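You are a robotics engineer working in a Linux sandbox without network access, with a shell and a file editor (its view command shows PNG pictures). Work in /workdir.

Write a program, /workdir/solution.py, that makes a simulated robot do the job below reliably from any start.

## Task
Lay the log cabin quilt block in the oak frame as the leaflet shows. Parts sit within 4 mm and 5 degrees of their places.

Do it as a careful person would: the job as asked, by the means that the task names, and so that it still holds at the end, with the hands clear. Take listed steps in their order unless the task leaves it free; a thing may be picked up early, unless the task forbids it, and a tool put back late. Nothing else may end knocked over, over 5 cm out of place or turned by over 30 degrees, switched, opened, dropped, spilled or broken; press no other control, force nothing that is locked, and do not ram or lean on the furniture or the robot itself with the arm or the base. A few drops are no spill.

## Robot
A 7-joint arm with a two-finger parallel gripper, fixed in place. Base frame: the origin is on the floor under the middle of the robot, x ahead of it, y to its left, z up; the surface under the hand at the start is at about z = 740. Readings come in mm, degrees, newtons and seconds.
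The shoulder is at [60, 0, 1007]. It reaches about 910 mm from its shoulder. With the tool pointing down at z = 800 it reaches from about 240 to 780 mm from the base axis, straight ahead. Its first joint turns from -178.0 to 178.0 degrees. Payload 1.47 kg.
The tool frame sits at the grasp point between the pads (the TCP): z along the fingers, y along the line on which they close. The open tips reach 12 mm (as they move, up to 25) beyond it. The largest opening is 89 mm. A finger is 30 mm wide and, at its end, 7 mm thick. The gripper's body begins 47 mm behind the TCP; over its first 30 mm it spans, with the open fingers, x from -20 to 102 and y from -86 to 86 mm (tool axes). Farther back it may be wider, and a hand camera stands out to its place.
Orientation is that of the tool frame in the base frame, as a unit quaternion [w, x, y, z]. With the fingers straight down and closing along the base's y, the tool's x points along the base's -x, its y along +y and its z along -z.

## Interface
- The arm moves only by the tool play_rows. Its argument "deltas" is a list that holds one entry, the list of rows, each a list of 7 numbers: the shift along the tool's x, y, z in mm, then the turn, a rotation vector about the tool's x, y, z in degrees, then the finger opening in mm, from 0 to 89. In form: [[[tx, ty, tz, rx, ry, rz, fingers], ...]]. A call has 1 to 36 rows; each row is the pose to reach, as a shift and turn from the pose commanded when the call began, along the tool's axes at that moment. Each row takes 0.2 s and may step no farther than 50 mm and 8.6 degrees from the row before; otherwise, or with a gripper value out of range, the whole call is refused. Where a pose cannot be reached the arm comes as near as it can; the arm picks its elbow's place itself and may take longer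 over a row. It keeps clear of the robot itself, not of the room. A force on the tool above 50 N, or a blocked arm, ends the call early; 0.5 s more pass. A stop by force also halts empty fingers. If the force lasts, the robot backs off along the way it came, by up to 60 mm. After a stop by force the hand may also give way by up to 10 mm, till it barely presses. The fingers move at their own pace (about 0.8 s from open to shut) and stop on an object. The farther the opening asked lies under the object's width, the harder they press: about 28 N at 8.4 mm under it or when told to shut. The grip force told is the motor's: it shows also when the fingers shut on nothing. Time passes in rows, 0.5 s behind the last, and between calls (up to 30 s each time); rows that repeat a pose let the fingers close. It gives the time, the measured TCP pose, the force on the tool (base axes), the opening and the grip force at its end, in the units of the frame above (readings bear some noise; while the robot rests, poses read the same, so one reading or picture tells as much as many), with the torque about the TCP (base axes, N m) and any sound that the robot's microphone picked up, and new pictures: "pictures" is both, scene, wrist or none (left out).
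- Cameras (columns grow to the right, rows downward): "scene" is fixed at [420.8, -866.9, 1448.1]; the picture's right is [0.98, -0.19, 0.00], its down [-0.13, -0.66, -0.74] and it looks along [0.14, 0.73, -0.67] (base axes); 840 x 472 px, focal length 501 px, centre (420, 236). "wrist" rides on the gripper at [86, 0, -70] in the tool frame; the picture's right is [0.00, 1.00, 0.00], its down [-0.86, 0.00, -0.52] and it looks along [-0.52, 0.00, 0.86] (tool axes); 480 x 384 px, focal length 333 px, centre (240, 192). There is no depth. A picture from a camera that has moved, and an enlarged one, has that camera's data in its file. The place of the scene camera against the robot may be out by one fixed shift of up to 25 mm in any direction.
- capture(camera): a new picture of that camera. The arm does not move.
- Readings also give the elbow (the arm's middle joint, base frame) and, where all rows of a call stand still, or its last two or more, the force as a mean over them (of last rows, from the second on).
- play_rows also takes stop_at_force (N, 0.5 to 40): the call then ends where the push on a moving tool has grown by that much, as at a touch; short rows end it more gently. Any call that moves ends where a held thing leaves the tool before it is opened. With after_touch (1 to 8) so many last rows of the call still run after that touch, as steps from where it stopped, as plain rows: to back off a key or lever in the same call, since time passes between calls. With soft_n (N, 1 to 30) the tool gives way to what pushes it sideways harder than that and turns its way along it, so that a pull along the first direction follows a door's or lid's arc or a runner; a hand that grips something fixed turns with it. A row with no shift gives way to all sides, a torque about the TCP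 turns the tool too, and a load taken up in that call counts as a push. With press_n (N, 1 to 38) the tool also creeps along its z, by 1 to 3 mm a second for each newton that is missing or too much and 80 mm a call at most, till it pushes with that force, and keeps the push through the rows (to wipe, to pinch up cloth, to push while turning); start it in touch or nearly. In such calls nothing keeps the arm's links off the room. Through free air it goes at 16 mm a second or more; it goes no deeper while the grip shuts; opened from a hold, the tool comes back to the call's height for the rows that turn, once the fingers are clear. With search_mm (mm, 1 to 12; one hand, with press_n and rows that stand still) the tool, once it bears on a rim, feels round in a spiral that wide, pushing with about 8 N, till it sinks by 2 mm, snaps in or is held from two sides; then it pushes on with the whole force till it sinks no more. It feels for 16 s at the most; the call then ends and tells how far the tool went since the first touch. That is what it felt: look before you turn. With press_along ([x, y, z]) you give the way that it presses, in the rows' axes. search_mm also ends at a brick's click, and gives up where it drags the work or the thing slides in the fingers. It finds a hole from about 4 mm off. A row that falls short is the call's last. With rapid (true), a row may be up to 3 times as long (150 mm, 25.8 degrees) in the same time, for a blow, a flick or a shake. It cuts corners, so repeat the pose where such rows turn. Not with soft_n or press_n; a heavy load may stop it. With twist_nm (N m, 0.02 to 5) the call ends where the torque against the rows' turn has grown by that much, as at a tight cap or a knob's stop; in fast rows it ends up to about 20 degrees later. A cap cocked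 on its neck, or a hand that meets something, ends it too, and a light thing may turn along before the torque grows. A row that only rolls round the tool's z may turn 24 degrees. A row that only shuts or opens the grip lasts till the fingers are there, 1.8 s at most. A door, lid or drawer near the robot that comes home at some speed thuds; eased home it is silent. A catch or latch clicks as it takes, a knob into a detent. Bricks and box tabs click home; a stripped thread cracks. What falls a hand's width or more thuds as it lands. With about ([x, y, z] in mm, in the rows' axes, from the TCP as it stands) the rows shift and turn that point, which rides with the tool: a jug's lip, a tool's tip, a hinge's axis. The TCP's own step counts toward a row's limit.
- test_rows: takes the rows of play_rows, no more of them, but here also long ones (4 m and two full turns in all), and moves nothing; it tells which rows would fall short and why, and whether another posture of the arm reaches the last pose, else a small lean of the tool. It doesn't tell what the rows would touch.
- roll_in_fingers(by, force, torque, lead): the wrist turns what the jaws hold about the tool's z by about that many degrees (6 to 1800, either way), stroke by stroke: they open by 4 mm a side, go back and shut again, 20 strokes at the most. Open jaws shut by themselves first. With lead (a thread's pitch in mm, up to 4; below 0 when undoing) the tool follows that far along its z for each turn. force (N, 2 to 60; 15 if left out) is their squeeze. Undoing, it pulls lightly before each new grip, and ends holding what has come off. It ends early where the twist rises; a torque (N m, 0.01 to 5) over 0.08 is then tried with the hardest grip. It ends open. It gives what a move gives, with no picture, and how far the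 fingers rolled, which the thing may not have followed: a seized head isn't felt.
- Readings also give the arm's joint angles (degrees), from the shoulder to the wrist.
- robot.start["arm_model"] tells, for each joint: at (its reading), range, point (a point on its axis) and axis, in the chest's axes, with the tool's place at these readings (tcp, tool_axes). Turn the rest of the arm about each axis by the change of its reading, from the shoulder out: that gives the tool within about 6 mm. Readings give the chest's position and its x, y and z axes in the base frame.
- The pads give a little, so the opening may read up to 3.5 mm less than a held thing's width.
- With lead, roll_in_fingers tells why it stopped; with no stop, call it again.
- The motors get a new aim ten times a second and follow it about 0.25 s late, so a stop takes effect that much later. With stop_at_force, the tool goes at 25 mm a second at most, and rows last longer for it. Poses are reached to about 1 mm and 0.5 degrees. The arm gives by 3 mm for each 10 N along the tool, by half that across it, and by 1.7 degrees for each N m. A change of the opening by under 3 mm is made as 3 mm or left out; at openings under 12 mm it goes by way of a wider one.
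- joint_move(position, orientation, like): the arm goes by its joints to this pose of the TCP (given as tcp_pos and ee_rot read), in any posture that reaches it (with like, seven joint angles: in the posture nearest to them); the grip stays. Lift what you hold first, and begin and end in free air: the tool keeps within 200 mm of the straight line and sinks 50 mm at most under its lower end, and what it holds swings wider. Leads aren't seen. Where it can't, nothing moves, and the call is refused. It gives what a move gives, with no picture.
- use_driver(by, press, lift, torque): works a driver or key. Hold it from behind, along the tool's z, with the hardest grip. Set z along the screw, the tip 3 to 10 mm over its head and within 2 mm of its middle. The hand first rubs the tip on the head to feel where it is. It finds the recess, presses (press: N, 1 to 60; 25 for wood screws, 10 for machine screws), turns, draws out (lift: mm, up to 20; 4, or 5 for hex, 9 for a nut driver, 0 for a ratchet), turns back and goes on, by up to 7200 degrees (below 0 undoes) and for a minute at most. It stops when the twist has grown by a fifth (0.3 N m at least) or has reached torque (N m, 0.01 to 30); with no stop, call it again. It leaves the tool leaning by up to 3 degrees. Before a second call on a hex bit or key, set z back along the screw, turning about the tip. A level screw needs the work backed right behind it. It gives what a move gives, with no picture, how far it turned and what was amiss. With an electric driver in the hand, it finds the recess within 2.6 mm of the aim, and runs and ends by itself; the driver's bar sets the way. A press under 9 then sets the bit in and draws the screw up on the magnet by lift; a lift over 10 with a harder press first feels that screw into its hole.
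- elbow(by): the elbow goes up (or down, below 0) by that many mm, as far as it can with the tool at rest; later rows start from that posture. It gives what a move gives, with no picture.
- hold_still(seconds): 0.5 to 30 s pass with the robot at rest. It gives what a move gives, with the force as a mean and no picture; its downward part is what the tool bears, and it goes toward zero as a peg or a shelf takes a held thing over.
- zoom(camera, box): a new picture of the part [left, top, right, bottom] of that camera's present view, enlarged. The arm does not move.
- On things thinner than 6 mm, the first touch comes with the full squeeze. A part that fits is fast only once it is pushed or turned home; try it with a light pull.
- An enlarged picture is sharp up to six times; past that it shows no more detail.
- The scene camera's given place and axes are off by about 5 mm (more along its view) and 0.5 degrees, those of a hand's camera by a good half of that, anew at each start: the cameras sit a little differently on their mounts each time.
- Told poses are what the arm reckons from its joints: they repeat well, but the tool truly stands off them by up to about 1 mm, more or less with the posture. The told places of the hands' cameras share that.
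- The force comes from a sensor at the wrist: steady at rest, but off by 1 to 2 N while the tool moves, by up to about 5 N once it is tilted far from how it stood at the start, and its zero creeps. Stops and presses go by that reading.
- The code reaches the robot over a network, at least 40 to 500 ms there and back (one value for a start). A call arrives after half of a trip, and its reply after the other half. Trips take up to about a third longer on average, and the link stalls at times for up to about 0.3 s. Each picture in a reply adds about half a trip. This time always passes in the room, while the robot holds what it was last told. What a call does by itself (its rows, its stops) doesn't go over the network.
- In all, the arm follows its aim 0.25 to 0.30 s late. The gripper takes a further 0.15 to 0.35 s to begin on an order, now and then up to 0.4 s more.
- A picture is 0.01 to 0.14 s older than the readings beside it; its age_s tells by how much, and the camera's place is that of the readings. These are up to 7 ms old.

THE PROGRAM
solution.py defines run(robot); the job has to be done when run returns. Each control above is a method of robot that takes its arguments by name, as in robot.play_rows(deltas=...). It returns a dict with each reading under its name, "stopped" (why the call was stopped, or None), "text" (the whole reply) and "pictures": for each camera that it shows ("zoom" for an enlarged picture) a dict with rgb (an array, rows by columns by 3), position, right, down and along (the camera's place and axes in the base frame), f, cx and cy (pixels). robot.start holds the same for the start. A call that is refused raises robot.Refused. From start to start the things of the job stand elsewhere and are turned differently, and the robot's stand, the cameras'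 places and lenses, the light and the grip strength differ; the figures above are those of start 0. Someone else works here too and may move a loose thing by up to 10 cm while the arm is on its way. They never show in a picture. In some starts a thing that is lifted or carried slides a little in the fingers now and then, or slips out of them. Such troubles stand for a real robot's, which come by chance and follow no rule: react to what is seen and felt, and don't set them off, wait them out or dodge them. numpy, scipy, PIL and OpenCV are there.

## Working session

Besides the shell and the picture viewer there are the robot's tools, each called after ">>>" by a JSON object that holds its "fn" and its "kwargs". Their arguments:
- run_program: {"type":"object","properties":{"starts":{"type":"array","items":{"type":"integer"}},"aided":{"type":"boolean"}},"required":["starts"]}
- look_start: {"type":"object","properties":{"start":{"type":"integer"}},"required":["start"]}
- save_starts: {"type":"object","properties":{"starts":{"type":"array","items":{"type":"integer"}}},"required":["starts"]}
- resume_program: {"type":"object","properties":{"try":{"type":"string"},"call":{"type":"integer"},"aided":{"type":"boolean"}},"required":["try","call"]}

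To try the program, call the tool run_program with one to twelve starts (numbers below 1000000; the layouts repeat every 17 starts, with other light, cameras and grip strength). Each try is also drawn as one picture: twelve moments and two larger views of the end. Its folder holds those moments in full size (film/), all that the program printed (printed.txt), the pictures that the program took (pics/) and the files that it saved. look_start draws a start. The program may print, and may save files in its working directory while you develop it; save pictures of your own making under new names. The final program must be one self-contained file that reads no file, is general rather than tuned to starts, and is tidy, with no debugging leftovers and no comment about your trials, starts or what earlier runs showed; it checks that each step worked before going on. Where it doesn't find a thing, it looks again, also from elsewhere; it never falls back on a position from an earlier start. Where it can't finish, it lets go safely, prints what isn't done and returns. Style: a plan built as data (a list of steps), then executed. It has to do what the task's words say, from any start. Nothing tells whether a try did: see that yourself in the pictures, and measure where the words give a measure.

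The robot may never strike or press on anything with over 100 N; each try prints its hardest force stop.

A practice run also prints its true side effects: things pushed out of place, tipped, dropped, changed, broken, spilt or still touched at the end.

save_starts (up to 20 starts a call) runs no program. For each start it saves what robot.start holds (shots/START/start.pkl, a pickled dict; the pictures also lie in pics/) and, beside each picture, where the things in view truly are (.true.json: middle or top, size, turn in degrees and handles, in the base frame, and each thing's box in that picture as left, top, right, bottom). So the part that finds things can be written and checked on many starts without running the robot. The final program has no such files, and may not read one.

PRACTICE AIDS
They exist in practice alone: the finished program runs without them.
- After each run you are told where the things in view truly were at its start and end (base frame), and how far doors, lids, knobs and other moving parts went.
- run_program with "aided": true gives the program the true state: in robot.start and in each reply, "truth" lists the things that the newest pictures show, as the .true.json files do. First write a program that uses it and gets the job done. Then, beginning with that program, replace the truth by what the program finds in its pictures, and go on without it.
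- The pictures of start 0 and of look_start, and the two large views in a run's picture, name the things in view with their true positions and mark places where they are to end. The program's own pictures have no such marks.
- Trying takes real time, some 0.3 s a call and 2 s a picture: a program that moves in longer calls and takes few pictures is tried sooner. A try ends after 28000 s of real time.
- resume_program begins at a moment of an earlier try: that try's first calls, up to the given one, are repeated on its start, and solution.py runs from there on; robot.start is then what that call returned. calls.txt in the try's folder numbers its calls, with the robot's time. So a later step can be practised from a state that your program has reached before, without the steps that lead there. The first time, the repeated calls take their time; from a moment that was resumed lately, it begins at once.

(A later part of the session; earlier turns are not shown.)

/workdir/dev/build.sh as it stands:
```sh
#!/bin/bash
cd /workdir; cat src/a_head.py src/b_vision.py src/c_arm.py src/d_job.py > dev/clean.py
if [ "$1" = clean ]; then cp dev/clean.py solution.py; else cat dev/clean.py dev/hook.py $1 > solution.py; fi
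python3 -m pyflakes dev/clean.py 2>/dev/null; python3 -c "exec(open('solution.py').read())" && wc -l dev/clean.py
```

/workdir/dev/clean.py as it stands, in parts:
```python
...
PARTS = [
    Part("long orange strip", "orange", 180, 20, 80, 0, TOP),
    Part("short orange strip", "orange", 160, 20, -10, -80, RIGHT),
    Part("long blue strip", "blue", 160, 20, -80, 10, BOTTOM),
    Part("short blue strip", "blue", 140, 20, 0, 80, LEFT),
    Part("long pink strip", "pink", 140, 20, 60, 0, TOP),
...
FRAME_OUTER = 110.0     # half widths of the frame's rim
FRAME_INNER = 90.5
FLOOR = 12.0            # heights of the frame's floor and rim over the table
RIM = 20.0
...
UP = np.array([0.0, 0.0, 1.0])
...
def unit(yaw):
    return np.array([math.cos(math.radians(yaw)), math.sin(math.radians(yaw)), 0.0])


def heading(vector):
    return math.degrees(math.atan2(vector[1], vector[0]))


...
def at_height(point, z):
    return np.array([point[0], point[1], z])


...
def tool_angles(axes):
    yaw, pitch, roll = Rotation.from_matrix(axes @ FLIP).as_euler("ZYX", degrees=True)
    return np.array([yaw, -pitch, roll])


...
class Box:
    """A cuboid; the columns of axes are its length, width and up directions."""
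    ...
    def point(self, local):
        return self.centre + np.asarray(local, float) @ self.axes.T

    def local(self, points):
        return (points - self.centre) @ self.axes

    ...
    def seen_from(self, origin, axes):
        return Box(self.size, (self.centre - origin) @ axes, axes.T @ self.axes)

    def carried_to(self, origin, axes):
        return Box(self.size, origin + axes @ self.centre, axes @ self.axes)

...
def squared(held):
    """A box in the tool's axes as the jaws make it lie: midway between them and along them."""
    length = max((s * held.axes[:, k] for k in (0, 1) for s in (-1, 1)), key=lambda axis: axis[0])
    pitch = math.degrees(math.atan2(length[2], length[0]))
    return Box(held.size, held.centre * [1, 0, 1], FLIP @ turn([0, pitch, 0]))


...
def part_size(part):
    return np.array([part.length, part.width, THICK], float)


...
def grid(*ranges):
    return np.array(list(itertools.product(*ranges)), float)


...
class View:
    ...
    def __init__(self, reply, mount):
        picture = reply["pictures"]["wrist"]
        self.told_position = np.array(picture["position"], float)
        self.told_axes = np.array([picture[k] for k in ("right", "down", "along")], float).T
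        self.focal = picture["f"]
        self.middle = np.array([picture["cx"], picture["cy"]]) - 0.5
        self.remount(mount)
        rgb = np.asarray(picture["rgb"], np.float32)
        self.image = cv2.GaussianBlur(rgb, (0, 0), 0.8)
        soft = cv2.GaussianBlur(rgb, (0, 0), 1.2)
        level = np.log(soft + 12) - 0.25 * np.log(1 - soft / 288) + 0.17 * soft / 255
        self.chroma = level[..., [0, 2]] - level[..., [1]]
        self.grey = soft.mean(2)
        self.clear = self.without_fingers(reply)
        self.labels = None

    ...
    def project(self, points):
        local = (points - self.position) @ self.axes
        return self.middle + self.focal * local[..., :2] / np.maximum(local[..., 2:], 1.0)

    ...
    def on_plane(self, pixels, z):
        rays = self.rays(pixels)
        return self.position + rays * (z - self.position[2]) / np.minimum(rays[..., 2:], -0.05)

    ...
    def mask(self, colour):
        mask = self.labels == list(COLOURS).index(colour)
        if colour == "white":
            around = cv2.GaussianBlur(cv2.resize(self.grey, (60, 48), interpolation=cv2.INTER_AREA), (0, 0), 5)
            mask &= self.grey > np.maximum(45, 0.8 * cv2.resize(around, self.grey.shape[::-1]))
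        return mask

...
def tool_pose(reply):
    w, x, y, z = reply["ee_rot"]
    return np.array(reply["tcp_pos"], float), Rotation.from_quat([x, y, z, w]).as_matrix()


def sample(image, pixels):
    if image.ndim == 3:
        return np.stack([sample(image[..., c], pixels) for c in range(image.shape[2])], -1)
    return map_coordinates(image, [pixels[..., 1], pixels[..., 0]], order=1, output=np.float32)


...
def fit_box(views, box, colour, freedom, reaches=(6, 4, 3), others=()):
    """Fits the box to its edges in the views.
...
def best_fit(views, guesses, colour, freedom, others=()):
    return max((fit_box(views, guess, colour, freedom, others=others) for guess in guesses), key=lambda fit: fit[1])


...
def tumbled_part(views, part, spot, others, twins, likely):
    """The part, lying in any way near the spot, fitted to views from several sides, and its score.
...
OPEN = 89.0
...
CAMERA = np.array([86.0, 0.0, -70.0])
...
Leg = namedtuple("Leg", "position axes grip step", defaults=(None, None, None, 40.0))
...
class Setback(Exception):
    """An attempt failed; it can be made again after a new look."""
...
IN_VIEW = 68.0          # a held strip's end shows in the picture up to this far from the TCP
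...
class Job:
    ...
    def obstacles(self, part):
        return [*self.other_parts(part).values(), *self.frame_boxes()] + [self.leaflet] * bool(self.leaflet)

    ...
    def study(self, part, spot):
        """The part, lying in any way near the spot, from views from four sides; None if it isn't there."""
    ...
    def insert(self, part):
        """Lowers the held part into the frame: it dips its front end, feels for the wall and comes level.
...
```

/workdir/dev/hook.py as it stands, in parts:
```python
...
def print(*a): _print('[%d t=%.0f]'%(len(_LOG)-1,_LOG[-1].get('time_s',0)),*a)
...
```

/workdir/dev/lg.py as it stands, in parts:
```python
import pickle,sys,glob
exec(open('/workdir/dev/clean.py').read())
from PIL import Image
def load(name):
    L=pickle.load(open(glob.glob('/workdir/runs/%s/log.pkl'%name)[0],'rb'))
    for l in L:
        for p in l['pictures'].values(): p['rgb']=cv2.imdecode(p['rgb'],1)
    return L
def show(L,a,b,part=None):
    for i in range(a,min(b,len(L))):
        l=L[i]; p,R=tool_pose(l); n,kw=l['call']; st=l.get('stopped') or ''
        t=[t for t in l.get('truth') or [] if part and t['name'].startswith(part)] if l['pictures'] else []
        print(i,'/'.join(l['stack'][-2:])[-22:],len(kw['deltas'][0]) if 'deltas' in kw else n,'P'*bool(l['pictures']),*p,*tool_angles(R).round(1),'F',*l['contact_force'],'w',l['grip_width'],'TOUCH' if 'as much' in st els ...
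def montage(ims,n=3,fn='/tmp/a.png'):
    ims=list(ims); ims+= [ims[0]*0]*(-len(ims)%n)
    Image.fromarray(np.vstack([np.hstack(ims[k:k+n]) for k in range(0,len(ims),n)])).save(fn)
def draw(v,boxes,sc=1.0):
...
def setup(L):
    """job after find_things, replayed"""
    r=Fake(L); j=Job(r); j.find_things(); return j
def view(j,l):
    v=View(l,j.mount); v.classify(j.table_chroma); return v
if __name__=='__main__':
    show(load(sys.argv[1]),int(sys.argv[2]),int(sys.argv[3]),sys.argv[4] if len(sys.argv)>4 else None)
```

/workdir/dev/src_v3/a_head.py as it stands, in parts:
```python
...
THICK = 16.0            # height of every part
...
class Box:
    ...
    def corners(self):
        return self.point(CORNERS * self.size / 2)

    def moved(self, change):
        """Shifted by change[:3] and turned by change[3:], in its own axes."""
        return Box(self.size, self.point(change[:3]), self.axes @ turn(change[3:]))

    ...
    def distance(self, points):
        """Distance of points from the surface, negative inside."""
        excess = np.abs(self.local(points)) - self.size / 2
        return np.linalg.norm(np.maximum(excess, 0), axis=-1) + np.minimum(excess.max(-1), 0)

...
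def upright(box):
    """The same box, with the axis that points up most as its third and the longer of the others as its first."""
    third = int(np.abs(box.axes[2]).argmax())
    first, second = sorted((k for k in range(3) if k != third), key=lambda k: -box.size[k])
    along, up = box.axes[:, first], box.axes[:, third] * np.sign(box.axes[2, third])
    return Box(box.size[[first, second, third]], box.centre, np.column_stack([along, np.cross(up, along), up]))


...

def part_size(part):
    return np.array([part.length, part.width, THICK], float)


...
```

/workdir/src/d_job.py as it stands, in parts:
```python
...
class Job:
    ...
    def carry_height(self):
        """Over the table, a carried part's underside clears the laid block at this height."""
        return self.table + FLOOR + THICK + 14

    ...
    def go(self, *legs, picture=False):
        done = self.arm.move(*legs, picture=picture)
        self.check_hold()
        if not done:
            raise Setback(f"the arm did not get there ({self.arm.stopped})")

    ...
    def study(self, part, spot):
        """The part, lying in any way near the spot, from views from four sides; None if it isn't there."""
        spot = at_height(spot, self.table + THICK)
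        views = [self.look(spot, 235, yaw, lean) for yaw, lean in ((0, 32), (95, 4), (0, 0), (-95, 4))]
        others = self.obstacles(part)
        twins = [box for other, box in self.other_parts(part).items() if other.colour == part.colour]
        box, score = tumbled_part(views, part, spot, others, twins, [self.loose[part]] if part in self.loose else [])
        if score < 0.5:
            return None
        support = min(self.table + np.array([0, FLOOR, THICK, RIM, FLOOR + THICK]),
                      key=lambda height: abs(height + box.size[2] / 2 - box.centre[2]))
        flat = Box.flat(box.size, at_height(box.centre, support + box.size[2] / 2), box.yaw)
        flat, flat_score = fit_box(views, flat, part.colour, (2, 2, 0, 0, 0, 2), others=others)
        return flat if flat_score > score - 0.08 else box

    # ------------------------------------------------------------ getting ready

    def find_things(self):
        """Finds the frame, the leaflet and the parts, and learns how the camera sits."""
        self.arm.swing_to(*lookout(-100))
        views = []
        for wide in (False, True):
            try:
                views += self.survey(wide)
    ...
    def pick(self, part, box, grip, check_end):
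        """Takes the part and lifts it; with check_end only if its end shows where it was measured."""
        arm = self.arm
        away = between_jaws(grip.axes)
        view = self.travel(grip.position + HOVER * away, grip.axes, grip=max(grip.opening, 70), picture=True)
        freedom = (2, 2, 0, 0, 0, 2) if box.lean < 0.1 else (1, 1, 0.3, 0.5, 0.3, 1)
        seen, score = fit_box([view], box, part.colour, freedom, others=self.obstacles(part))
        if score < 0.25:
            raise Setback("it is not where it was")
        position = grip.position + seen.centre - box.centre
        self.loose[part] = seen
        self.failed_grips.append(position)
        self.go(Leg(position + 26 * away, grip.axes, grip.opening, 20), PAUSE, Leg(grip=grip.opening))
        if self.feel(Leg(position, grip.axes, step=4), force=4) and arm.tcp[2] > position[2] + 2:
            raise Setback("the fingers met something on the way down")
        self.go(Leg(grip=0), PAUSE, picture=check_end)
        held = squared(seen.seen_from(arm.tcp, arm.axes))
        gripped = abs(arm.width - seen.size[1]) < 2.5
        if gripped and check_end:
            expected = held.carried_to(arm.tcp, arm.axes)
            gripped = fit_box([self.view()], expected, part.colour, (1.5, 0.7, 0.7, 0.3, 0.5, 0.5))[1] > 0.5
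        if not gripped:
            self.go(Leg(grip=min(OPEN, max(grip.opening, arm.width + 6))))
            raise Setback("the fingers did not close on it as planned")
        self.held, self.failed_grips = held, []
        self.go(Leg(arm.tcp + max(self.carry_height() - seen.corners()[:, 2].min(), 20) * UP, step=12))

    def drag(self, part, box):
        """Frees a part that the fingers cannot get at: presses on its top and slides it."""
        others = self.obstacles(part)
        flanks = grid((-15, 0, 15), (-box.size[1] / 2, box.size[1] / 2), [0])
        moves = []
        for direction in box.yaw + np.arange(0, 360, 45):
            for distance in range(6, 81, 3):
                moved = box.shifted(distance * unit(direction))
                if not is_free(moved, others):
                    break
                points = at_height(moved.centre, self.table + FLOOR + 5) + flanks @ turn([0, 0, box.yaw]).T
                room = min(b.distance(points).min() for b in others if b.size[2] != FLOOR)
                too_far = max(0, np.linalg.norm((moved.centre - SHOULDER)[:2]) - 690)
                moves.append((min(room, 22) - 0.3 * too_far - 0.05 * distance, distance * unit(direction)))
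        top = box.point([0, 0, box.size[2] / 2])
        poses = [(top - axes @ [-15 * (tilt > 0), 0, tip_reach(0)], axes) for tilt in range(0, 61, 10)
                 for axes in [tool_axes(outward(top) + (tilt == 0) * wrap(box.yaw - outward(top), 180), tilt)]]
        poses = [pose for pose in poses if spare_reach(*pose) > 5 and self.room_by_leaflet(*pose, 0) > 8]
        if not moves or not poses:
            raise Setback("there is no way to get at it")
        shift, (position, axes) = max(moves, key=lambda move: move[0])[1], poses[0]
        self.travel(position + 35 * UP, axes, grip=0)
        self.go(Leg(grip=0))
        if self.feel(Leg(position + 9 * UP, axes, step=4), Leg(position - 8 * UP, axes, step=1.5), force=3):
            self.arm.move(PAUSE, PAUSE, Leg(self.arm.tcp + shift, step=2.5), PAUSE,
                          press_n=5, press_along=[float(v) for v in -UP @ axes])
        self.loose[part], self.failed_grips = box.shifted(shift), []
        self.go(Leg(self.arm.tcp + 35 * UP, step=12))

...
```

```bash
cd /workdir && cat > dev/t10.py <<'EOF'
import sys; sys.path.insert(0,'/workdir/dev')
from lg import *
import lg
L=load('025_start3009'); j=setup(L); print(j.mount, j.table, j.middle,j.yaw)
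show(L,0,12)
ims=[]
for i in (2,5,6,7,8):
    if not L[i]['pictures']: continue
    v=view(j,L[i])
    im=cv2.resize(v.image.astype('u1'),None,fx=1.5,fy=1.5,interpolation=cv2.INTER_CUBIC); im=(255*(im/255)**0.7).astype('u1')
    for half in (FRAME_OUTER,FRAME_INNER):
        for side in (0,90,180,270):
            for a in np.linspace(-62,62,11):
                p=j.middle+(RIM-FLOOR)*UP+half*unit(j.yaw+side)+a*unit(j.yaw+side+90)
                q=(v.project(p)+.5)*1.5-.5
                cv2.circle(im,(int(q[0]*16),int(q[1]*16)),16,(0,255,0),-1,cv2.LINE_AA,4)
    ims.append(im)
montage(ims[1:],2)
EOF
python3 dev/t10.py
```

```text
[-0.58978492 -0.46835755  1.50329391  0.06838168 -0.38472831 -0.42236146] 740.3000000000001 [ 630.13803242 -101.98503295  752.3       ] 0.49735778294646593
0  start P 462.4 -1.4 984.3 180.0 0.2 0.0 F 0.0 0.0 0.0 w 88.8 
1 find_things joint_move  627.9 -99.3 1127.2 -0.0 31.1 0.1 F 0.2 -0.2 -0.2 w 88.8 
2 travel/go 2 P 628.4 -101.0 1126.9 -0.2 31.1 0.2 F 0.2 -0.2 0.2 w 88.8 
3 travel/go 8 P 627.6 -390.2 1128.4 0.5 30.9 -0.4 F 0.3 0.3 -0.3 w 88.8 
4 travel/go 16 P 630.3 200.9 1127.6 -0.3 31.1 0.1 F 0.3 0.2 0.0 w 88.8 
5 travel/go 15 P 628.6 -96.5 930.1 90.1 8.2 0.1 F -0.1 0.4 -0.3 w 88.8 
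6 travel/go 14 P 639.0 -105.6 929.5 0.6 7.9 -0.0 F -0.1 0.1 0.0 w 88.8 
7 travel/go 14 P 628.7 -115.1 930.4 -90.1 8.1 0.2 F 0.0 0.2 0.3 w 88.8 
8 travel/go 15 P 591.1 -106.8 938.4 0.4 31.2 -0.2 F 0.1 -0.2 0.2 w 88.8 
9 travel/go 5  628.0 -105.2 805.4 0.3 -0.6 -0.1 F 0.1 0.0 0.3 w 0.0 
10 measure_frame/feel 27  629.0 -105.2 776.7 0.3 -0.5 0.0 F -0.1 0.1 0.4 w 0.0 TOUCH
11 measure_frame/go 3  628.8 -105.0 836.8 0.3 -0.3 0.0 F 0.3 0.1 0.2 w 0.0 
```

View /tmp/a.png

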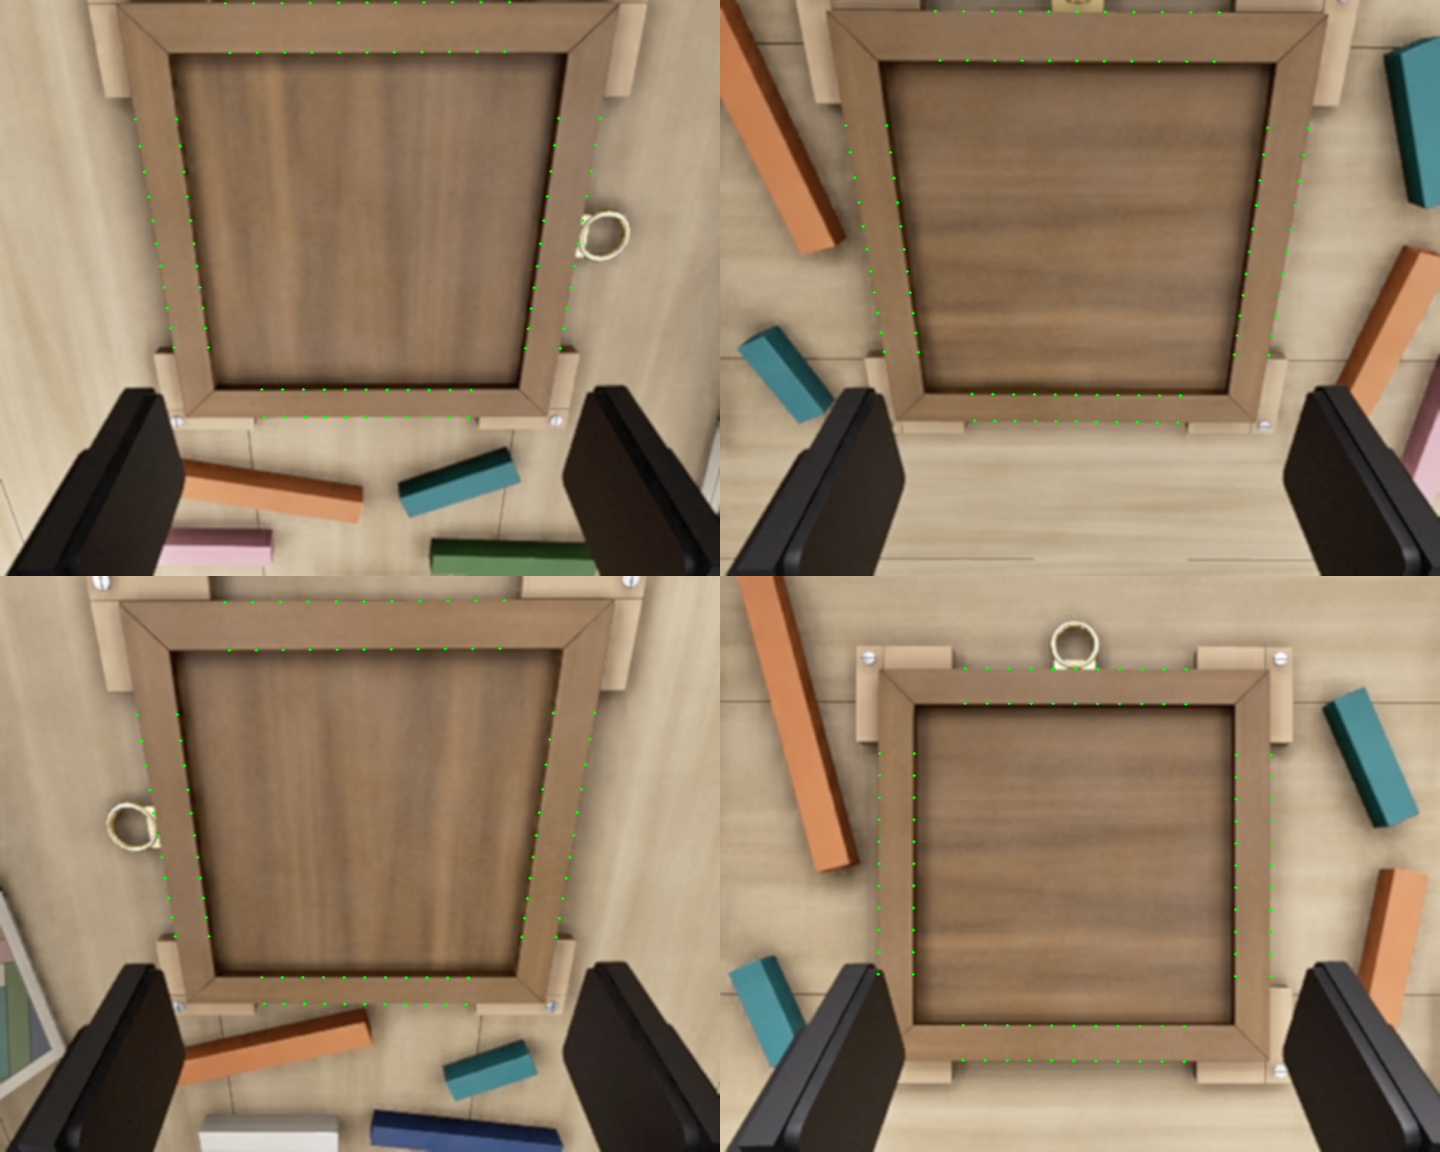

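```bash
cd /workdir && cat > dev/t11.py <<'EOF'
import sys,json,glob; sys.path.insert(0,'/workdir/dev')
from lg import *
fs=sorted(glob.glob('/workdir/runs/023_start3009/pics/*wrist.json'))[-34:]
ims=[]
for f in fs:
    d=json.load(open(f)); C=np.array([d['right'],d['down'],d['along']]).T
    Ct=np.array([[0,1,0],[-0.857,0,-0.515],[-0.515,0,0.857]]).T
    R=C@np.linalg.inv(Ct); p=np.array(d['position'])-R@CAMERA
    u,s,vt=np.linalg.svd(R); R=u@vt
    print(f[-14:-11],p.round(1),tool_angles(R).round(0))
    im=np.array(Image.open(f[:-4]+'png').convert('RGB')); im=cv2.resize(im,None,fx=.5,fy=.5,interpolation=cv2.INTER_AREA)
    cv2.putText(im,f[-14:-11],(2,14),0,.5,(255,255,0),1); ims.append(im)
montage(ims[-30:],6)
EOF
python3 dev/t11.py
```

```text
688 [530.2  95.8 887.4] [102.  -0.  -5.]
690 [582.7  67.4 886.8] [ 7. -0. -0.]
691 [538.7  26.  886.1] [-87.  -1.   4.]
692 [561.4  66.  830.9] [ 9. -0. -0.]
705 [557.8  69.4 905.4] [ 8. 20.  0.]
706 [565.7  68.1 830.1] [ 8. -0. -0.]
709 [566.9  67.6 768.7] [ 8. -0. -0.]
715 [557.8  66.9 905.7] [ 8. 20.  0.]
716 [526.5  59.9 885.2] [ 7. 32.  0.]
717 [550.7  99.2 887.2] [102.  -0.  -4.]
718 [601.1  69.8 887.1] [ 7.  0. -0.]
719 [558.7  29.3 887.1] [-88.  -0.   4.]
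720 [581.6  69.5 830.8] [ 9. -0.  0.]
734 [576.1  70.8 906.1] [ 8. 21.  0.]
735 [586.4  72.5 830.2] [ 8. -0.  0.]
738 [586.   70.2 769.2] [9. 0. 0.]
741 [578.1  69.3 906.1] [ 7. 20.  0.]
742 [546.2  62.9 885.5] [ 7. 32. -0.]
743 [570.7 101.5 887.2] [103.  -1.  -4.]
744 [620.9  71.9 887.2] [ 7.  0. -0.]
745 [579.7  32.3 886.9] [-88.  -1.   4.]
746 [591.   45.5 832.3] [10. -1. 16.]
754 [578.7  68.3 906.3] [ 7. 20.  0.]
755 [546.9  69.  886. ] [ 8. 32. -0.]
756 [569.6 109.3 886.7] [103.  -0.  -4.]
757 [621.8  80.1 887.2] [ 8. -0. -0.]
758 [578.6  38.6 886.7] [-87.  -1.   4.]
760 [599.1  58.1 833.9] [11. -0. 13.]
766 [578.2  74.6 905.5] [ 9. 20. -0.]
767 [549.3  69.2 886.7] [ 8. 32. -0.]
768 [570.3 107.9 885.5] [103.  -0.  -4.]
769 [622.5  79.5 887.4] [ 8. -0. -0.]
770 [580.3  38.6 886.9] [-87.  -0.   4.]
771 [574.6  65.6 830.5] [10. -0.  6.]
```

View /tmp/a.png

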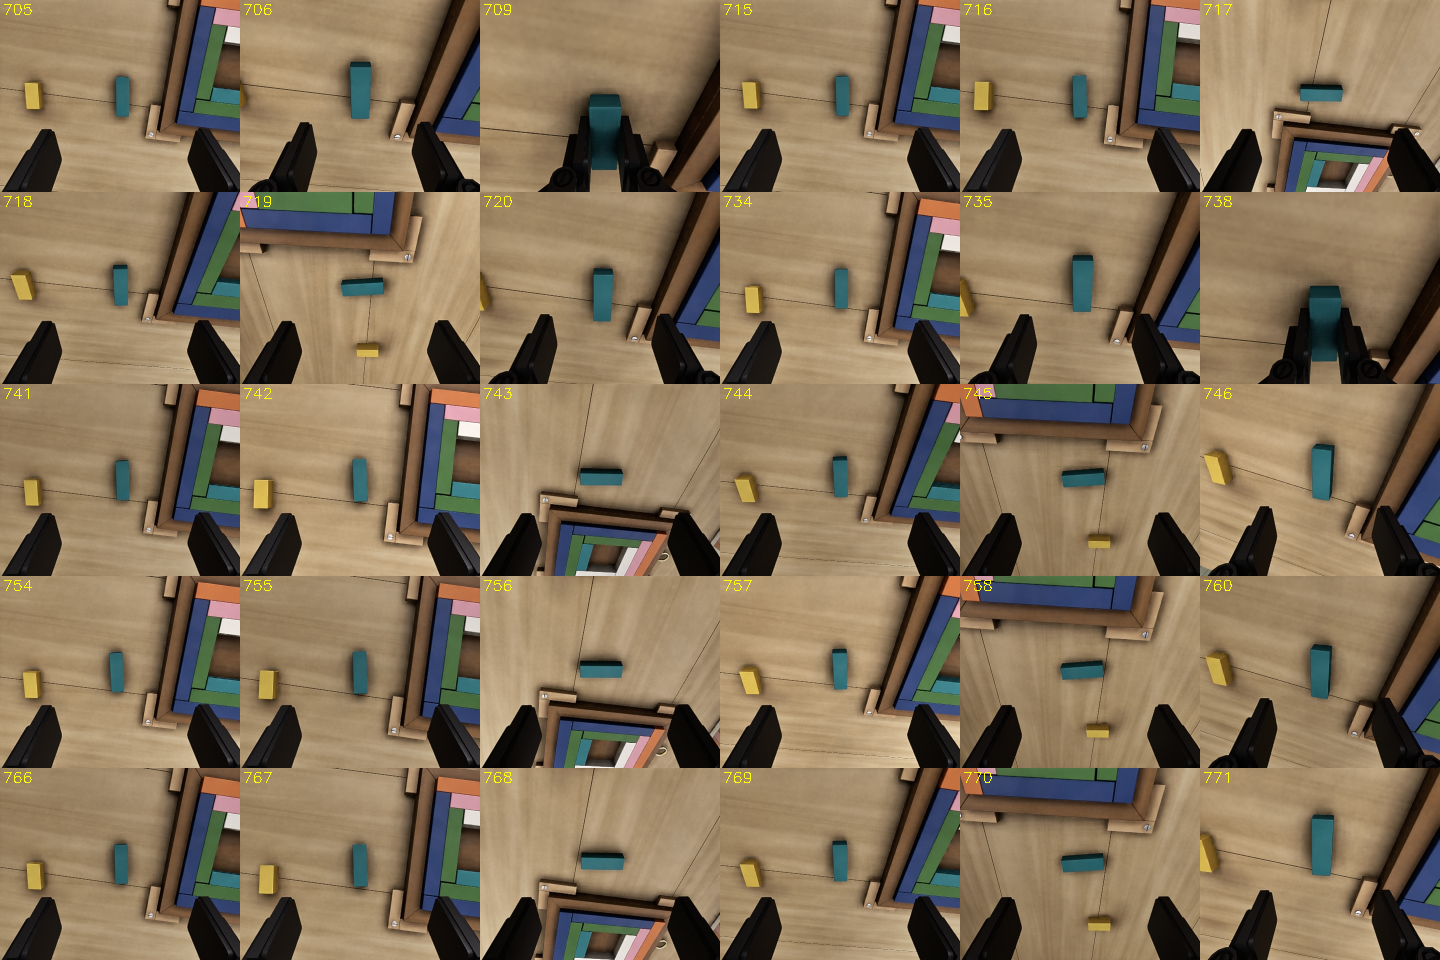

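```bash
cd /workdir && cat > dev/t12.py <<'EOF'
import sys,json,glob; sys.path.insert(0,'/workdir/dev')
from lg import *
L=load('025_start3009'); j=setup(L)
def rep(n,run='023_start3009',w=88.8):
    f='/workdir/runs/%s/pics/%03d_wrist.json'%(run,n)
    d=json.load(open(f)); C=np.array([d['right'],d['down'],d['along']]).T
    Ct=np.array([[0,1,0],[-0.857,0,-0.515],[-0.515,0,0.857]]).T
    R=C@np.linalg.inv(Ct); u,s,vt=np.linalg.svd(R); R=u@vt; p=np.array(d['position'])-R@CAMERA
    x,y,z,ww=Rotation.from_matrix(R).as_quat()
    d['rgb']=np.array(Image.open(f[:-4]+'png').convert('RGB'))
    return dict(pictures={'wrist':d},tcp_pos=p,ee_rot=[ww,x,y,z],grip_width=w)
part=PARTS[11]; j.laid=PARTS[:11]
if __name__=='__main__':
  ims=[]
  for first,spot in ((716,(563,68)),(742,(584,70)),(755,(584,76)),(767,(584,75))):
    vs=[view(j,rep(n)) for n in range(first,first+4)]
    others=j.obstacles(part)
    box,score=tumbled_part(vs,part,np.array([*spot,756.]),others,[],[Box.flat(part_size(part),[*spot,748.3],8)])
    flat=Box.flat(box.size,at_height(box.centre,j.table+box.size[2]/2),box.yaw)
    flat,fs=fit_box(vs,flat,part.colour,(2,2,0,0,0,2),others=others)
    print(first,box.size,box.centre.round(1),round(box.lean,1),round(score,2),'flat',flat.centre.round(1),round(fs,2),[ (fit_box([v],flat,part.colour,(2,2,0,0,0,2))[0].centre[:2].round(1).tolist(), round(fit_box([v],flat,part.colour,(2,2,0,0,0,2))[1],2)) for v in vs])
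    if first>716:
      for v in vs:
        im=draw(v,[(flat,(0,255,0)),(box,(255,0,0))],3); c=((v.project(flat.centre)+.5)*3).astype(int)
        ims.append(im[c[1]-180:c[1]+180,c[0]-180:c[0]+180])
  montage(ims,4)
EOF
python3 dev/t12.py
```

```text
716 [60. 16. 20.] [566.3  66.7 749.6] 18.1 0.67 flat [566.5  67.4 750.3] 0.42 [([566.3, 65.9], 0.37), ([566.6, 69.4], 0.59), ([568.6, 68.1], 0.37), ([564.9, 65.3], 0.59)]
742 [60. 16. 20.] [586.2  68.5 749.5] 18.1 0.73 flat [586.5  69.1 750.3] 0.5 [([586.3, 68.0], 0.42), ([586.8, 71.2], 0.59), ([588.6, 69.9], 0.37), ([585.4, 67.2], 0.9)]
755 [60. 20. 16.] [586.   77.  748.5] 1.4 0.83 flat [586.   76.8 748.3] 0.81 [([586.1, 76.6], 1.0), ([586.7, 77.1], 1.0), ([586.0, 75.8], 1.0), ([584.7, 76.9], 1.0)]
767 [60. 16. 20.] [587.6  76.6 747.9] 13.1 0.8 flat [587.4  77.3 750.3] 0.48 [([587.2, 77.8], 0.37), ([587.6, 79.0], 0.64), ([589.4, 77.6], 0.37), ([586.3, 75.0], 0.64)]
```

View /tmp/a.png

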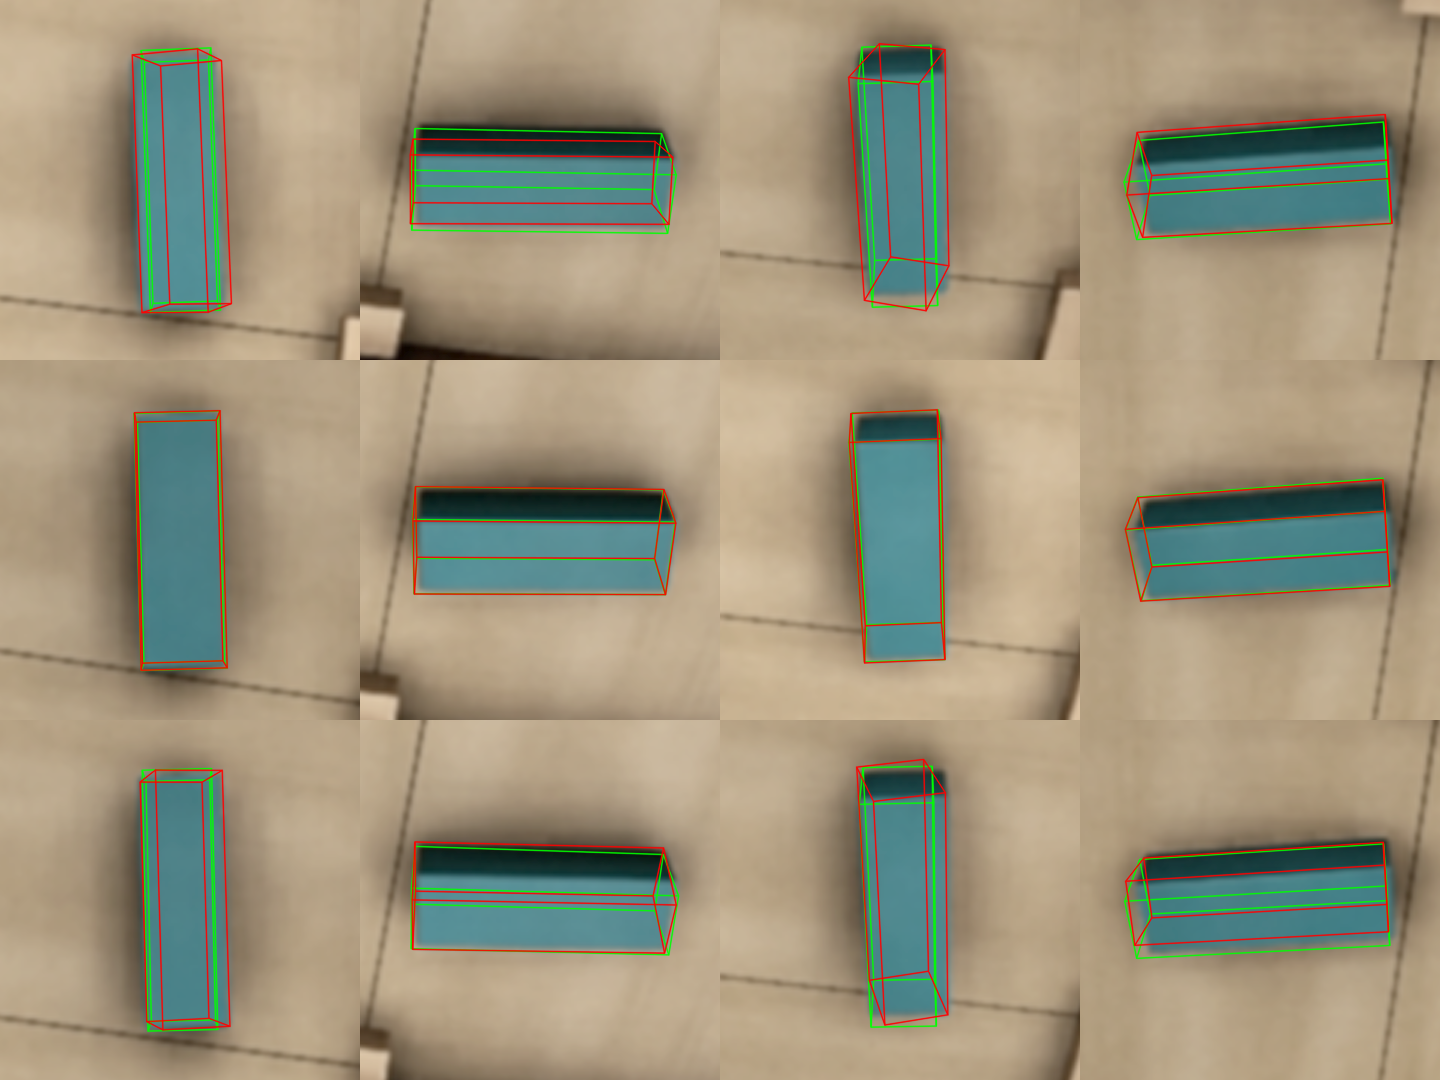

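```bash
cd /workdir && nproc && cat > dev/t13.py <<'EOF'
# replay logged runs; collect the end-check views with the expected box
import sys,glob,os; sys.path.insert(0,'/workdir/dev')
from lg import *
from multiprocessing import Pool
def one(name):
    cv2.setNumThreads(1)
    L=load(name)
    try: j=setup(L)
    except BaseException as e: return name,None
    out=[]
    for i,l in enumerate(L):
        if l['pictures'] and l['stack'][-2:]==['pick','go']:
            h=max(k for k in range(i) if L[k]['pictures']); hv=view(j,L[h]); tcp,ax=tool_pose(l)
            if not 18<l['grip_width']<41: continue
            best=None
            for p in PARTS:
                if abs(p.width-l['grip_width'])>3: continue
                al=max(0,p.length/2-IN_VIEW); g=Box.flat(part_size(p),at_height(tcp-al*ax[:,0],j.table+8),heading(ax[:,0]))
                if sample(hv.mask(p.colour).astype('f4'),hv.project(g.point(grid((-10,10),[0],[8])))).min()<.5: continue
                b,s=fit_box([hv],g,p.colour,(2,2,0,0,0,2))
                if best is None or s>best[1]: best=(b,s,p)
            if not best or best[1]<.8: continue
            b,s,p=best; exp=squared(b.seen_from(tcp,ax)).carried_to(tcp,ax); v=view(j,l)
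            v.labels=v.labels.astype('u1'); 
            f,s2=fit_box([v],exp,p.colour,(1.5,2,0.7,0.3,0.5,0.5),(14,8,4,3))
            s1=fit_box([v],exp,p.colour,(1.5,0.7,0.7,0.3,0.5,0.5))[1]
            out.append((i,p.name,exp,exp.local(f.centre),s1,s2))
    return name,out
if __name__=='__main__':
    names=[os.path.basename(d) for d in sorted(glob.glob('/workdir/runs/019*')+glob.glob('/workdir/runs/022*')+glob.glob('/workdir/runs/025*'))]
    R=Pool(4).map(one,names,1); pickle.dump([(n,[(a,b,(c.size,c.centre,c.axes),d,e,f) for a,b,c,d,e,f in o or []]) for n,o in R],open('/workdir/dev/ends.pkl','wb'))
    for n,o in R:
        if not o: print(n,'none'); continue
        d=np.array([x[3] for x in o]); print(n,len(o),'mean',d.mean(0).round(1),'sd',d.std(0).round(1),'old min %.2f new min %.2f'%(min(x[4] for x in o),min(x[5] for x in o)))
EOF
OMP_NUM_THREADS=1 timeout 560 python3 dev/t13.py
```

```text
2
019_start101 15 mean [ 0.  -1.6 -0.1] sd [0.2 0.5 0.2] old min 0.84 new min 0.84
019_start102 15 mean [ 0.1 -0.8 -0.1] sd [0.2 0.3 0.2] old min 0.92 new min 0.92
019_start103 15 mean [-0.  -1.3 -0.2] sd [0.3 0.4 0.2] old min 0.88 new min 0.92
019_start104 15 mean [ 0.4 -2.  -0. ] sd [0.2 0.6 0.2] old min 0.70 new min 0.93
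019_start105 15 mean [ 0.2  0.5 -0. ] sd [0.3 0.3 0.2] old min 0.90 new min 0.90
019_start106 14 mean [-0.   1.1 -0.3] sd [0.4 0.5 0.2] old min 0.95 new min 0.95
019_start107 15 mean [0.  0.2 0. ] sd [0.2 0.2 0.1] old min 0.80 new min 0.80
019_start108 15 mean [ 0.1 -1.2 -0.2] sd [0.2 0.3 0.1] old min 0.95 new min 0.89
019_start109 15 mean [0.  0.5 0. ] sd [0.2 0.3 0.2] old min 0.94 new min 0.94
019_start110 14 mean [-0.1  0.4  0.2] sd [0.2 0.3 0.2] old min 0.87 new min 0.86
022_start2001 16 mean [ 0.1  1.  -0.3] sd [0.3 0.3 0.2] old min 0.94 new min 0.88
022_start2002 16 mean [-0.1 -1.2 -0.2] sd [0.2 0.4 0.1] old min 0.93 new min 0.93
022_start2003 14 mean [-0.  -1.  -0.2] sd [0.2 0.4 0.1] old min 0.90 new min 0.90
022_start2004 14 mean [-0.1 -0.7 -0.3] sd [0.2 0.3 0.2] old min 0.92 new min 0.92
022_start2005 15 mean [ 0.1  0.7 -0.1] sd [0.3 0.3 0.2] old min 0.94 new min 0.94
022_start2006 15 mean [ 0.2 -1.2  0.2] sd [0.3 0.4 0.3] old min 0.92 new min 0.92
022_start2007 15 mean [0.1 0.  0.2] sd [0.2 0.3 0.1] old min 0.80 new min 0.80
022_start2008 15 mean [-0.1  0.4  0.1] sd [0.4 0.2 0.2] old min 0.87 new min 0.86
022_start2009 15 mean [0.2 0.  0.1] sd [0.3 0.2 0.1] old min 0.86 new min 0.82
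022_start2010 16 mean [ 0.1 -0.2 -0.2] sd [0.2 0.3 0.2] old min 0.94 new min 0.93
022_start2011 15 mean [ 0.  -0.3  0. ] sd [0.3 0.2 0.2] old min 0.92 new min 0.92
022_start2012 15 mean [-0.  -0.8 -0.4] sd [0.2 0.4 0.2] old min 0.88 new min 0.88
025_start3009 5 mean [ 0.3 -2.9 -0.4] sd [0.3 0.7 0.2] old min 0.13 new min 0.88
```

```bash
cd /workdir && python3 - <<'EOF'
s=open('src/d_job.py').read()
old=s[s.index("        support = min(self.table + np.array([0, FLOOR"):s.index("    # ------------------------------------------------------------ getting ready")]
new='''        flats = [self.resting(upright(box.moved([0, 0, 0, roll, 0, 0]))) for roll in (0, 90)]
        flat, flat_score = best_fit(views, flats, part.colour, (2, 2, 0, 0, 0, 2), others)
        # It takes something else to hold a part aslant.
        doubt = 0.08 if touches(box, others) else 0.3
        return flat if flat_score > score - doubt else box

    def resting(self, box):
        """The box laid flat at the nearest height at which it can rest."""
        heights = self.table + box.size[2] / 2 + np.array([0, FLOOR, THICK, RIM, FLOOR + THICK])
        return Box.flat(box.size, at_height(box.centre, min(heights, key=lambda z: abs(z - box.centre[2]))), box.yaw)

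'''
s=s.replace(old,new)
old=s[s.index("        gripped = abs(arm.width - seen.size[1]) < 2.5\n"):s.index("        self.go(Leg(arm.tcp + max(self.carry_height() - seen.corners()")]
new='''        gripped = -3.5 < arm.width - seen.size[1] < 2.5
        if gripped:
            self.failed_grips = []
        if not gripped or (check_end and not self.end_shows(part, held)):
            self.go(Leg(grip=min(OPEN, max(grip.opening, arm.width + 6))))
            raise Setback("the fingers did not close on it as planned")
        self.held = held
'''
s=s.replace(old,new)
s=s.replace('''    def drag(self, part, box):
''','''    def end_shows(self, part, held):
        """Whether the gripped part stands out of the jaws as far as it should; sideways they centre it."""
        expected = held.carried_to(self.arm.tcp, self.arm.axes)
        seen, score = fit_box([self.view()], expected, part.colour, (1.5, 2, 0.7, 0.3, 0.5, 0.5), (16, 8, 4, 3))
        return score > 0.5 and abs(expected.local(seen.centre)[0]) < 2.5

    def drag(self, part, box):
''')
open('src/d_job.py','w').write(s)
s=open('src/a_head.py').read()
s=s.replace('''def part_size(part):
''','''def touches(box, others):
    """Whether the box comes within a few mm of any of the others."""
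    points = box.point(grid(np.linspace(-1, 1, 21), *[np.linspace(-1, 1, 5)] * 2) * box.size / 2)
    return any(other.distance(points).min() < 4 for other in others)


def part_size(part):
''')
open('src/a_head.py','w').write(s)
EOF
dev/build.sh clean; cat dev/ts.py; cat dev/mkst.py; ls -la dev/st.pkl; cat dev/drops.py
```

```text
1426 dev/clean.py
import sys,time
exec(open('/workdir/dev/lg.py').read().split("if __name__")[0])
D=pickle.load(open('/workdir/dev/st.pkl','rb'))
def prep(d):
    j=Job.__new__(Job); j.__dict__.update(d['job']); j.failed_grips=[]; j.leaflet=None; j.laid=PARTS[:d['k']]
    j.loose={p:Box.flat(part_size(p),d['loose'][p.name]['centre'],d['loose'][p.name]['yaw']) for p in PARTS if p.name in d['loose']}
    vs=[view(j,l) for l in d['ls']]; it=iter(vs); j.look=lambda *a,**k:next(it)
    return j,vs,PARTS[d['k']]
def errs(d,box):
    t=d['truth']; b=box; k=int(np.argmin(b.size)); tilt=math.degrees(math.acos(min(1,abs(b.axes[2,k])))); tt=min(t['tilt'],180-t['tilt'])
    return np.linalg.norm(b.centre-t['centre']),abs(tilt-tt),abs(wrap(b.yaw-t['yaw'],90)),tt
if __name__=='__main__':
    sel=[int(a) for a in sys.argv[1:]] or range(len(D)); E=[]; t0=time.time()
    for n in sel:
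        d=D[n]; j,vs,part=prep(d); box=j.study(part,d['spot'])
        e=errs(d,box) if box else (99,99,99,d['truth']['tilt']); E.append(e)
        if e[0]>3 or e[1]>5 or e[2]>4 or len(sel)<10: print(n,d['name'],d['i'],part.name,d['truth']['centre'],np.round(e,1),box and round(box.lean,1))
    E=np.array(E); print(len(E),'median',np.median(E,0).round(1),'p90',np.percentile(E,90,0).round(1),'s/each %.1f'%((time.time()-t0)/len(E)))
# dataset of four-view studies with truth
import sys,re
exec(open('/workdir/dev/lg.py').read().split("if __name__")[0])
D=[]
for name in sys.argv[1:]:
    L=load(name); j=setup(L); T={}; i=0; k=0; run_=[]
    for i,l in enumerate(L):
        for t in l.get('truth') or []: T[t['name']]=t
        if l['pictures'] and 'study' in l['stack']:
            run_.append(i)
            if len(run_)==4:
                # current part: first one not truly home, or the last home one if confirming
                home=[p.name in T and np.linalg.norm(np.array(T[p.name]['centre'])-j.place(p).centre)<4.5 and T[p.name]['tilt']%180<3 for p in PARTS]
                k=home.index(False) if False in home else 15
                spot=np.mean([view(j,L[m]).on_plane(np.array([239.5,191.5]),j.table+16) for m in run_],0)
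                if k==15 or 'confirm' in l['stack'] or np.linalg.norm(np.array(T[PARTS[k].name]['centre'])-spot)>70: k-=1
                if k>=0 and np.linalg.norm(np.array(T[PARTS[k].name]['centre'])-spot)<70:
                    D.append(dict(name=name,i=i,k=k,spot=spot,truth=T[PARTS[k].name],
                      loose={p.name:T[p.name] for p in PARTS[k+1:] if p.name in T},
                      ls=[{q:L[m][q] for q in('tcp_pos','ee_rot','grip_width','pictures')} for m in run_],
                      job={q:getattr(j,q) for q in('mount','table_chroma','table','middle','yaw')}))
                run_=[]
pickle.dump(D,open('/workdir/dev/st.pkl','wb')); print(len(D))
-rw-r--r-- 1 agent agent 250319881 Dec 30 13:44 dev/st.pkl

_rng=None; _dropped={}
def _inject(s,name,kw):
    """practice only: lets go of the held part at a random moment, to exercise the recovery"""
    global _rng
    if _rng is None: _rng=np.random.default_rng(int(abs(_LOG[0]['tcp_pos'][0])*10+abs(_LOG[0]['tcp_pos'][1]))+SEED)
    l=_LOG[-1]
    if not(name=='play_rows' and 12<l['grip_width']<43 and l['finger_force']>15 and kw['deltas'][0][-1][6]==0): return
    f=_sys._getframe(2); st=[]; job=None
    while f:
        st.append(f.f_code.co_name)
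        if isinstance(f.f_locals.get('self'),Job): job=f.f_locals['self']
        f=f.f_back
    if job.held is None or _dropped.get(job.part,0)>=1 or 'insert' not in st: return
    rows=kw['deltas'][0]; travel='travel' in st
    if _rng.random()>(P_TRAVEL if travel else P_LOW): return
    _dropped[job.part]=1
    k=max(1,int(round(len(rows)*(1-_rng.random()**1.5*(0.75 if travel else 1)))))
    r=s._r.play_rows(**{**kw,'deltas':[rows[:k]],'pictures':'none'})
    if travel:
        roll=_rng.choice([0,1,1])*_rng.uniform(-55,55); yaw=_rng.uniform(-20,20); n=8
        dx,dy=_rng.uniform(-12,12,2)
        r=s._r.play_rows(deltas=[[[dx*i/n,dy*i/n,-8*i/n,roll*i/n,0,yaw*i/n,0] for i in range(1,n+1)]],pictures='none')
        r=s._r.play_rows(deltas=[[[0,0,0,0,0,0,l['grip_width']+25]]],pictures='none')
        r=s._r.play_rows(deltas=[[[0,0,-12,0,0,0,l['grip_width']+25]]],pictures='none')
        r=s._r.play_rows(deltas=[[[0,0,0,-roll*i/n,0,-yaw*i/n,0] for i in range(1,n+1)]],pictures='none')
    else:
        r=s._r.play_rows(deltas=[[[0,0,0,0,0,0,l['grip_width']+7]]],pictures='none')
        r=s._r.play_rows(deltas=[[[0,0,-8*i,0,0,0,l['grip_width']+7] for i in (1,2,3)]],pictures='none')
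    r=dict(r); r['stopped']='test drop: the held thing left the tool'
    return r
SEED=1; P_TRAVEL=0.7; P_LOW=0.3
```

```bash
cd /workdir && sed 's#/workdir/dev/lg.py#/workdir/dev/lg_old.py#' dev/ts.py > dev/ts_old.py && sed 's#/workdir/dev/clean.py#/workdir/dev/final_023.py#' dev/lg.py > dev/lg_old.py && (OMP_NUM_THREADS=1 timeout 560 python3 dev/ts_old.py > /tmp/old.txt 2>&1 & OMP_NUM_THREADS=1 timeout 560 python3 dev/ts.py > /tmp/new.txt 2>&1; wait); echo OLD; cat /tmp/old.txt; echo NEW; cat /tmp/new.txt
```

```text
OLD
18 014_start2 232 long pink strip [624.0, -121.0, 769.0] [99 99 99  8] None
50 014_start3 356 long green strip [658.0, -116.0, 770.0] [99 99 99 10] None
113 median [1.  0.  0.2 7. ] p90 [ 1.5  0.5  0.6 90. ] s/each 1.1
NEW
18 014_start2 232 long pink strip [624.0, -121.0, 769.0] [99 99 99  8] None
50 014_start3 356 long green strip [658.0, -116.0, 770.0] [99 99 99 10] None
113 median [1.  0.  0.2 7. ] p90 [ 1.5  0.5  0.6 90. ] s/each 1.2
```

```bash
cd /workdir && cat > dev/t14.py <<'EOF'
import sys; sys.path.insert(0,'/workdir/dev')
from t12 import *
import re
nums=sorted(int(f[-14:-11]) for f in glob.glob('/workdir/runs/023_start3009/pics/*wrist.json'))
poses={n:tool_pose(rep(n)) for n in nums if n>560}
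for n in poses:
    a=tool_angles(poses[n][1])
    if abs(a[1]-32)<1.2 and poses[n][0][2]<900:
        ns=[m for m in poses if m>=n][:4]; vs=[view(j,rep(m)) for m in ns]; it=iter(vs); j.look=lambda *a,**k:next(it)
        spot=np.mean([v.on_plane(np.array([239.5,191.5]),756) for v in vs],0)
        if spot[1]<0: continue
        j.loose={part:Box.flat(part_size(part),at_height(spot,748.3),8)}
        b=j.study(part,spot); print(ns,b and (b.size,b.centre.round(1),round(b.lean,1)))
EOF
python3 dev/t14.py
```

```text
[591, 592, 593, 594] (array([60., 20., 16.]), array([490.6,  84.2, 748.3]), 0.0)
[613, 614, 615, 616] (array([60., 20., 16.]), array([525.8,  62.1, 748.3]), 0.0)
[636, 637, 638, 639] (array([60., 20., 16.]), array([546.4,  63.9, 748.3]), 0.0)
[659, 660, 661, 662] (array([60., 20., 16.]), array([546. ,  63.3, 748.3]), 0.0)
[687, 688, 690, 691] (array([60., 20., 16.]), array([546.9,  64.2, 748.3]), 0.0)
[716, 717, 718, 719] (array([60., 20., 16.]), array([566.5,  67.4, 748.3]), 0.0)
[742, 743, 744, 745] (array([60., 20., 16.]), array([586.4,  69.2, 748.3]), 0.0)
[755, 756, 757, 758] (array([60., 20., 16.]), array([586. ,  76.8, 748.3]), 0.0)
[767, 768, 769, 770] (array([60., 20., 16.]), array([587.4,  76.7, 748.3]), 0.0)
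```

```bash
cd /workdir && dev/build.sh && awk 'length>120' dev/clean.py | wc -l
```

```text
1426 dev/clean.py
0
```

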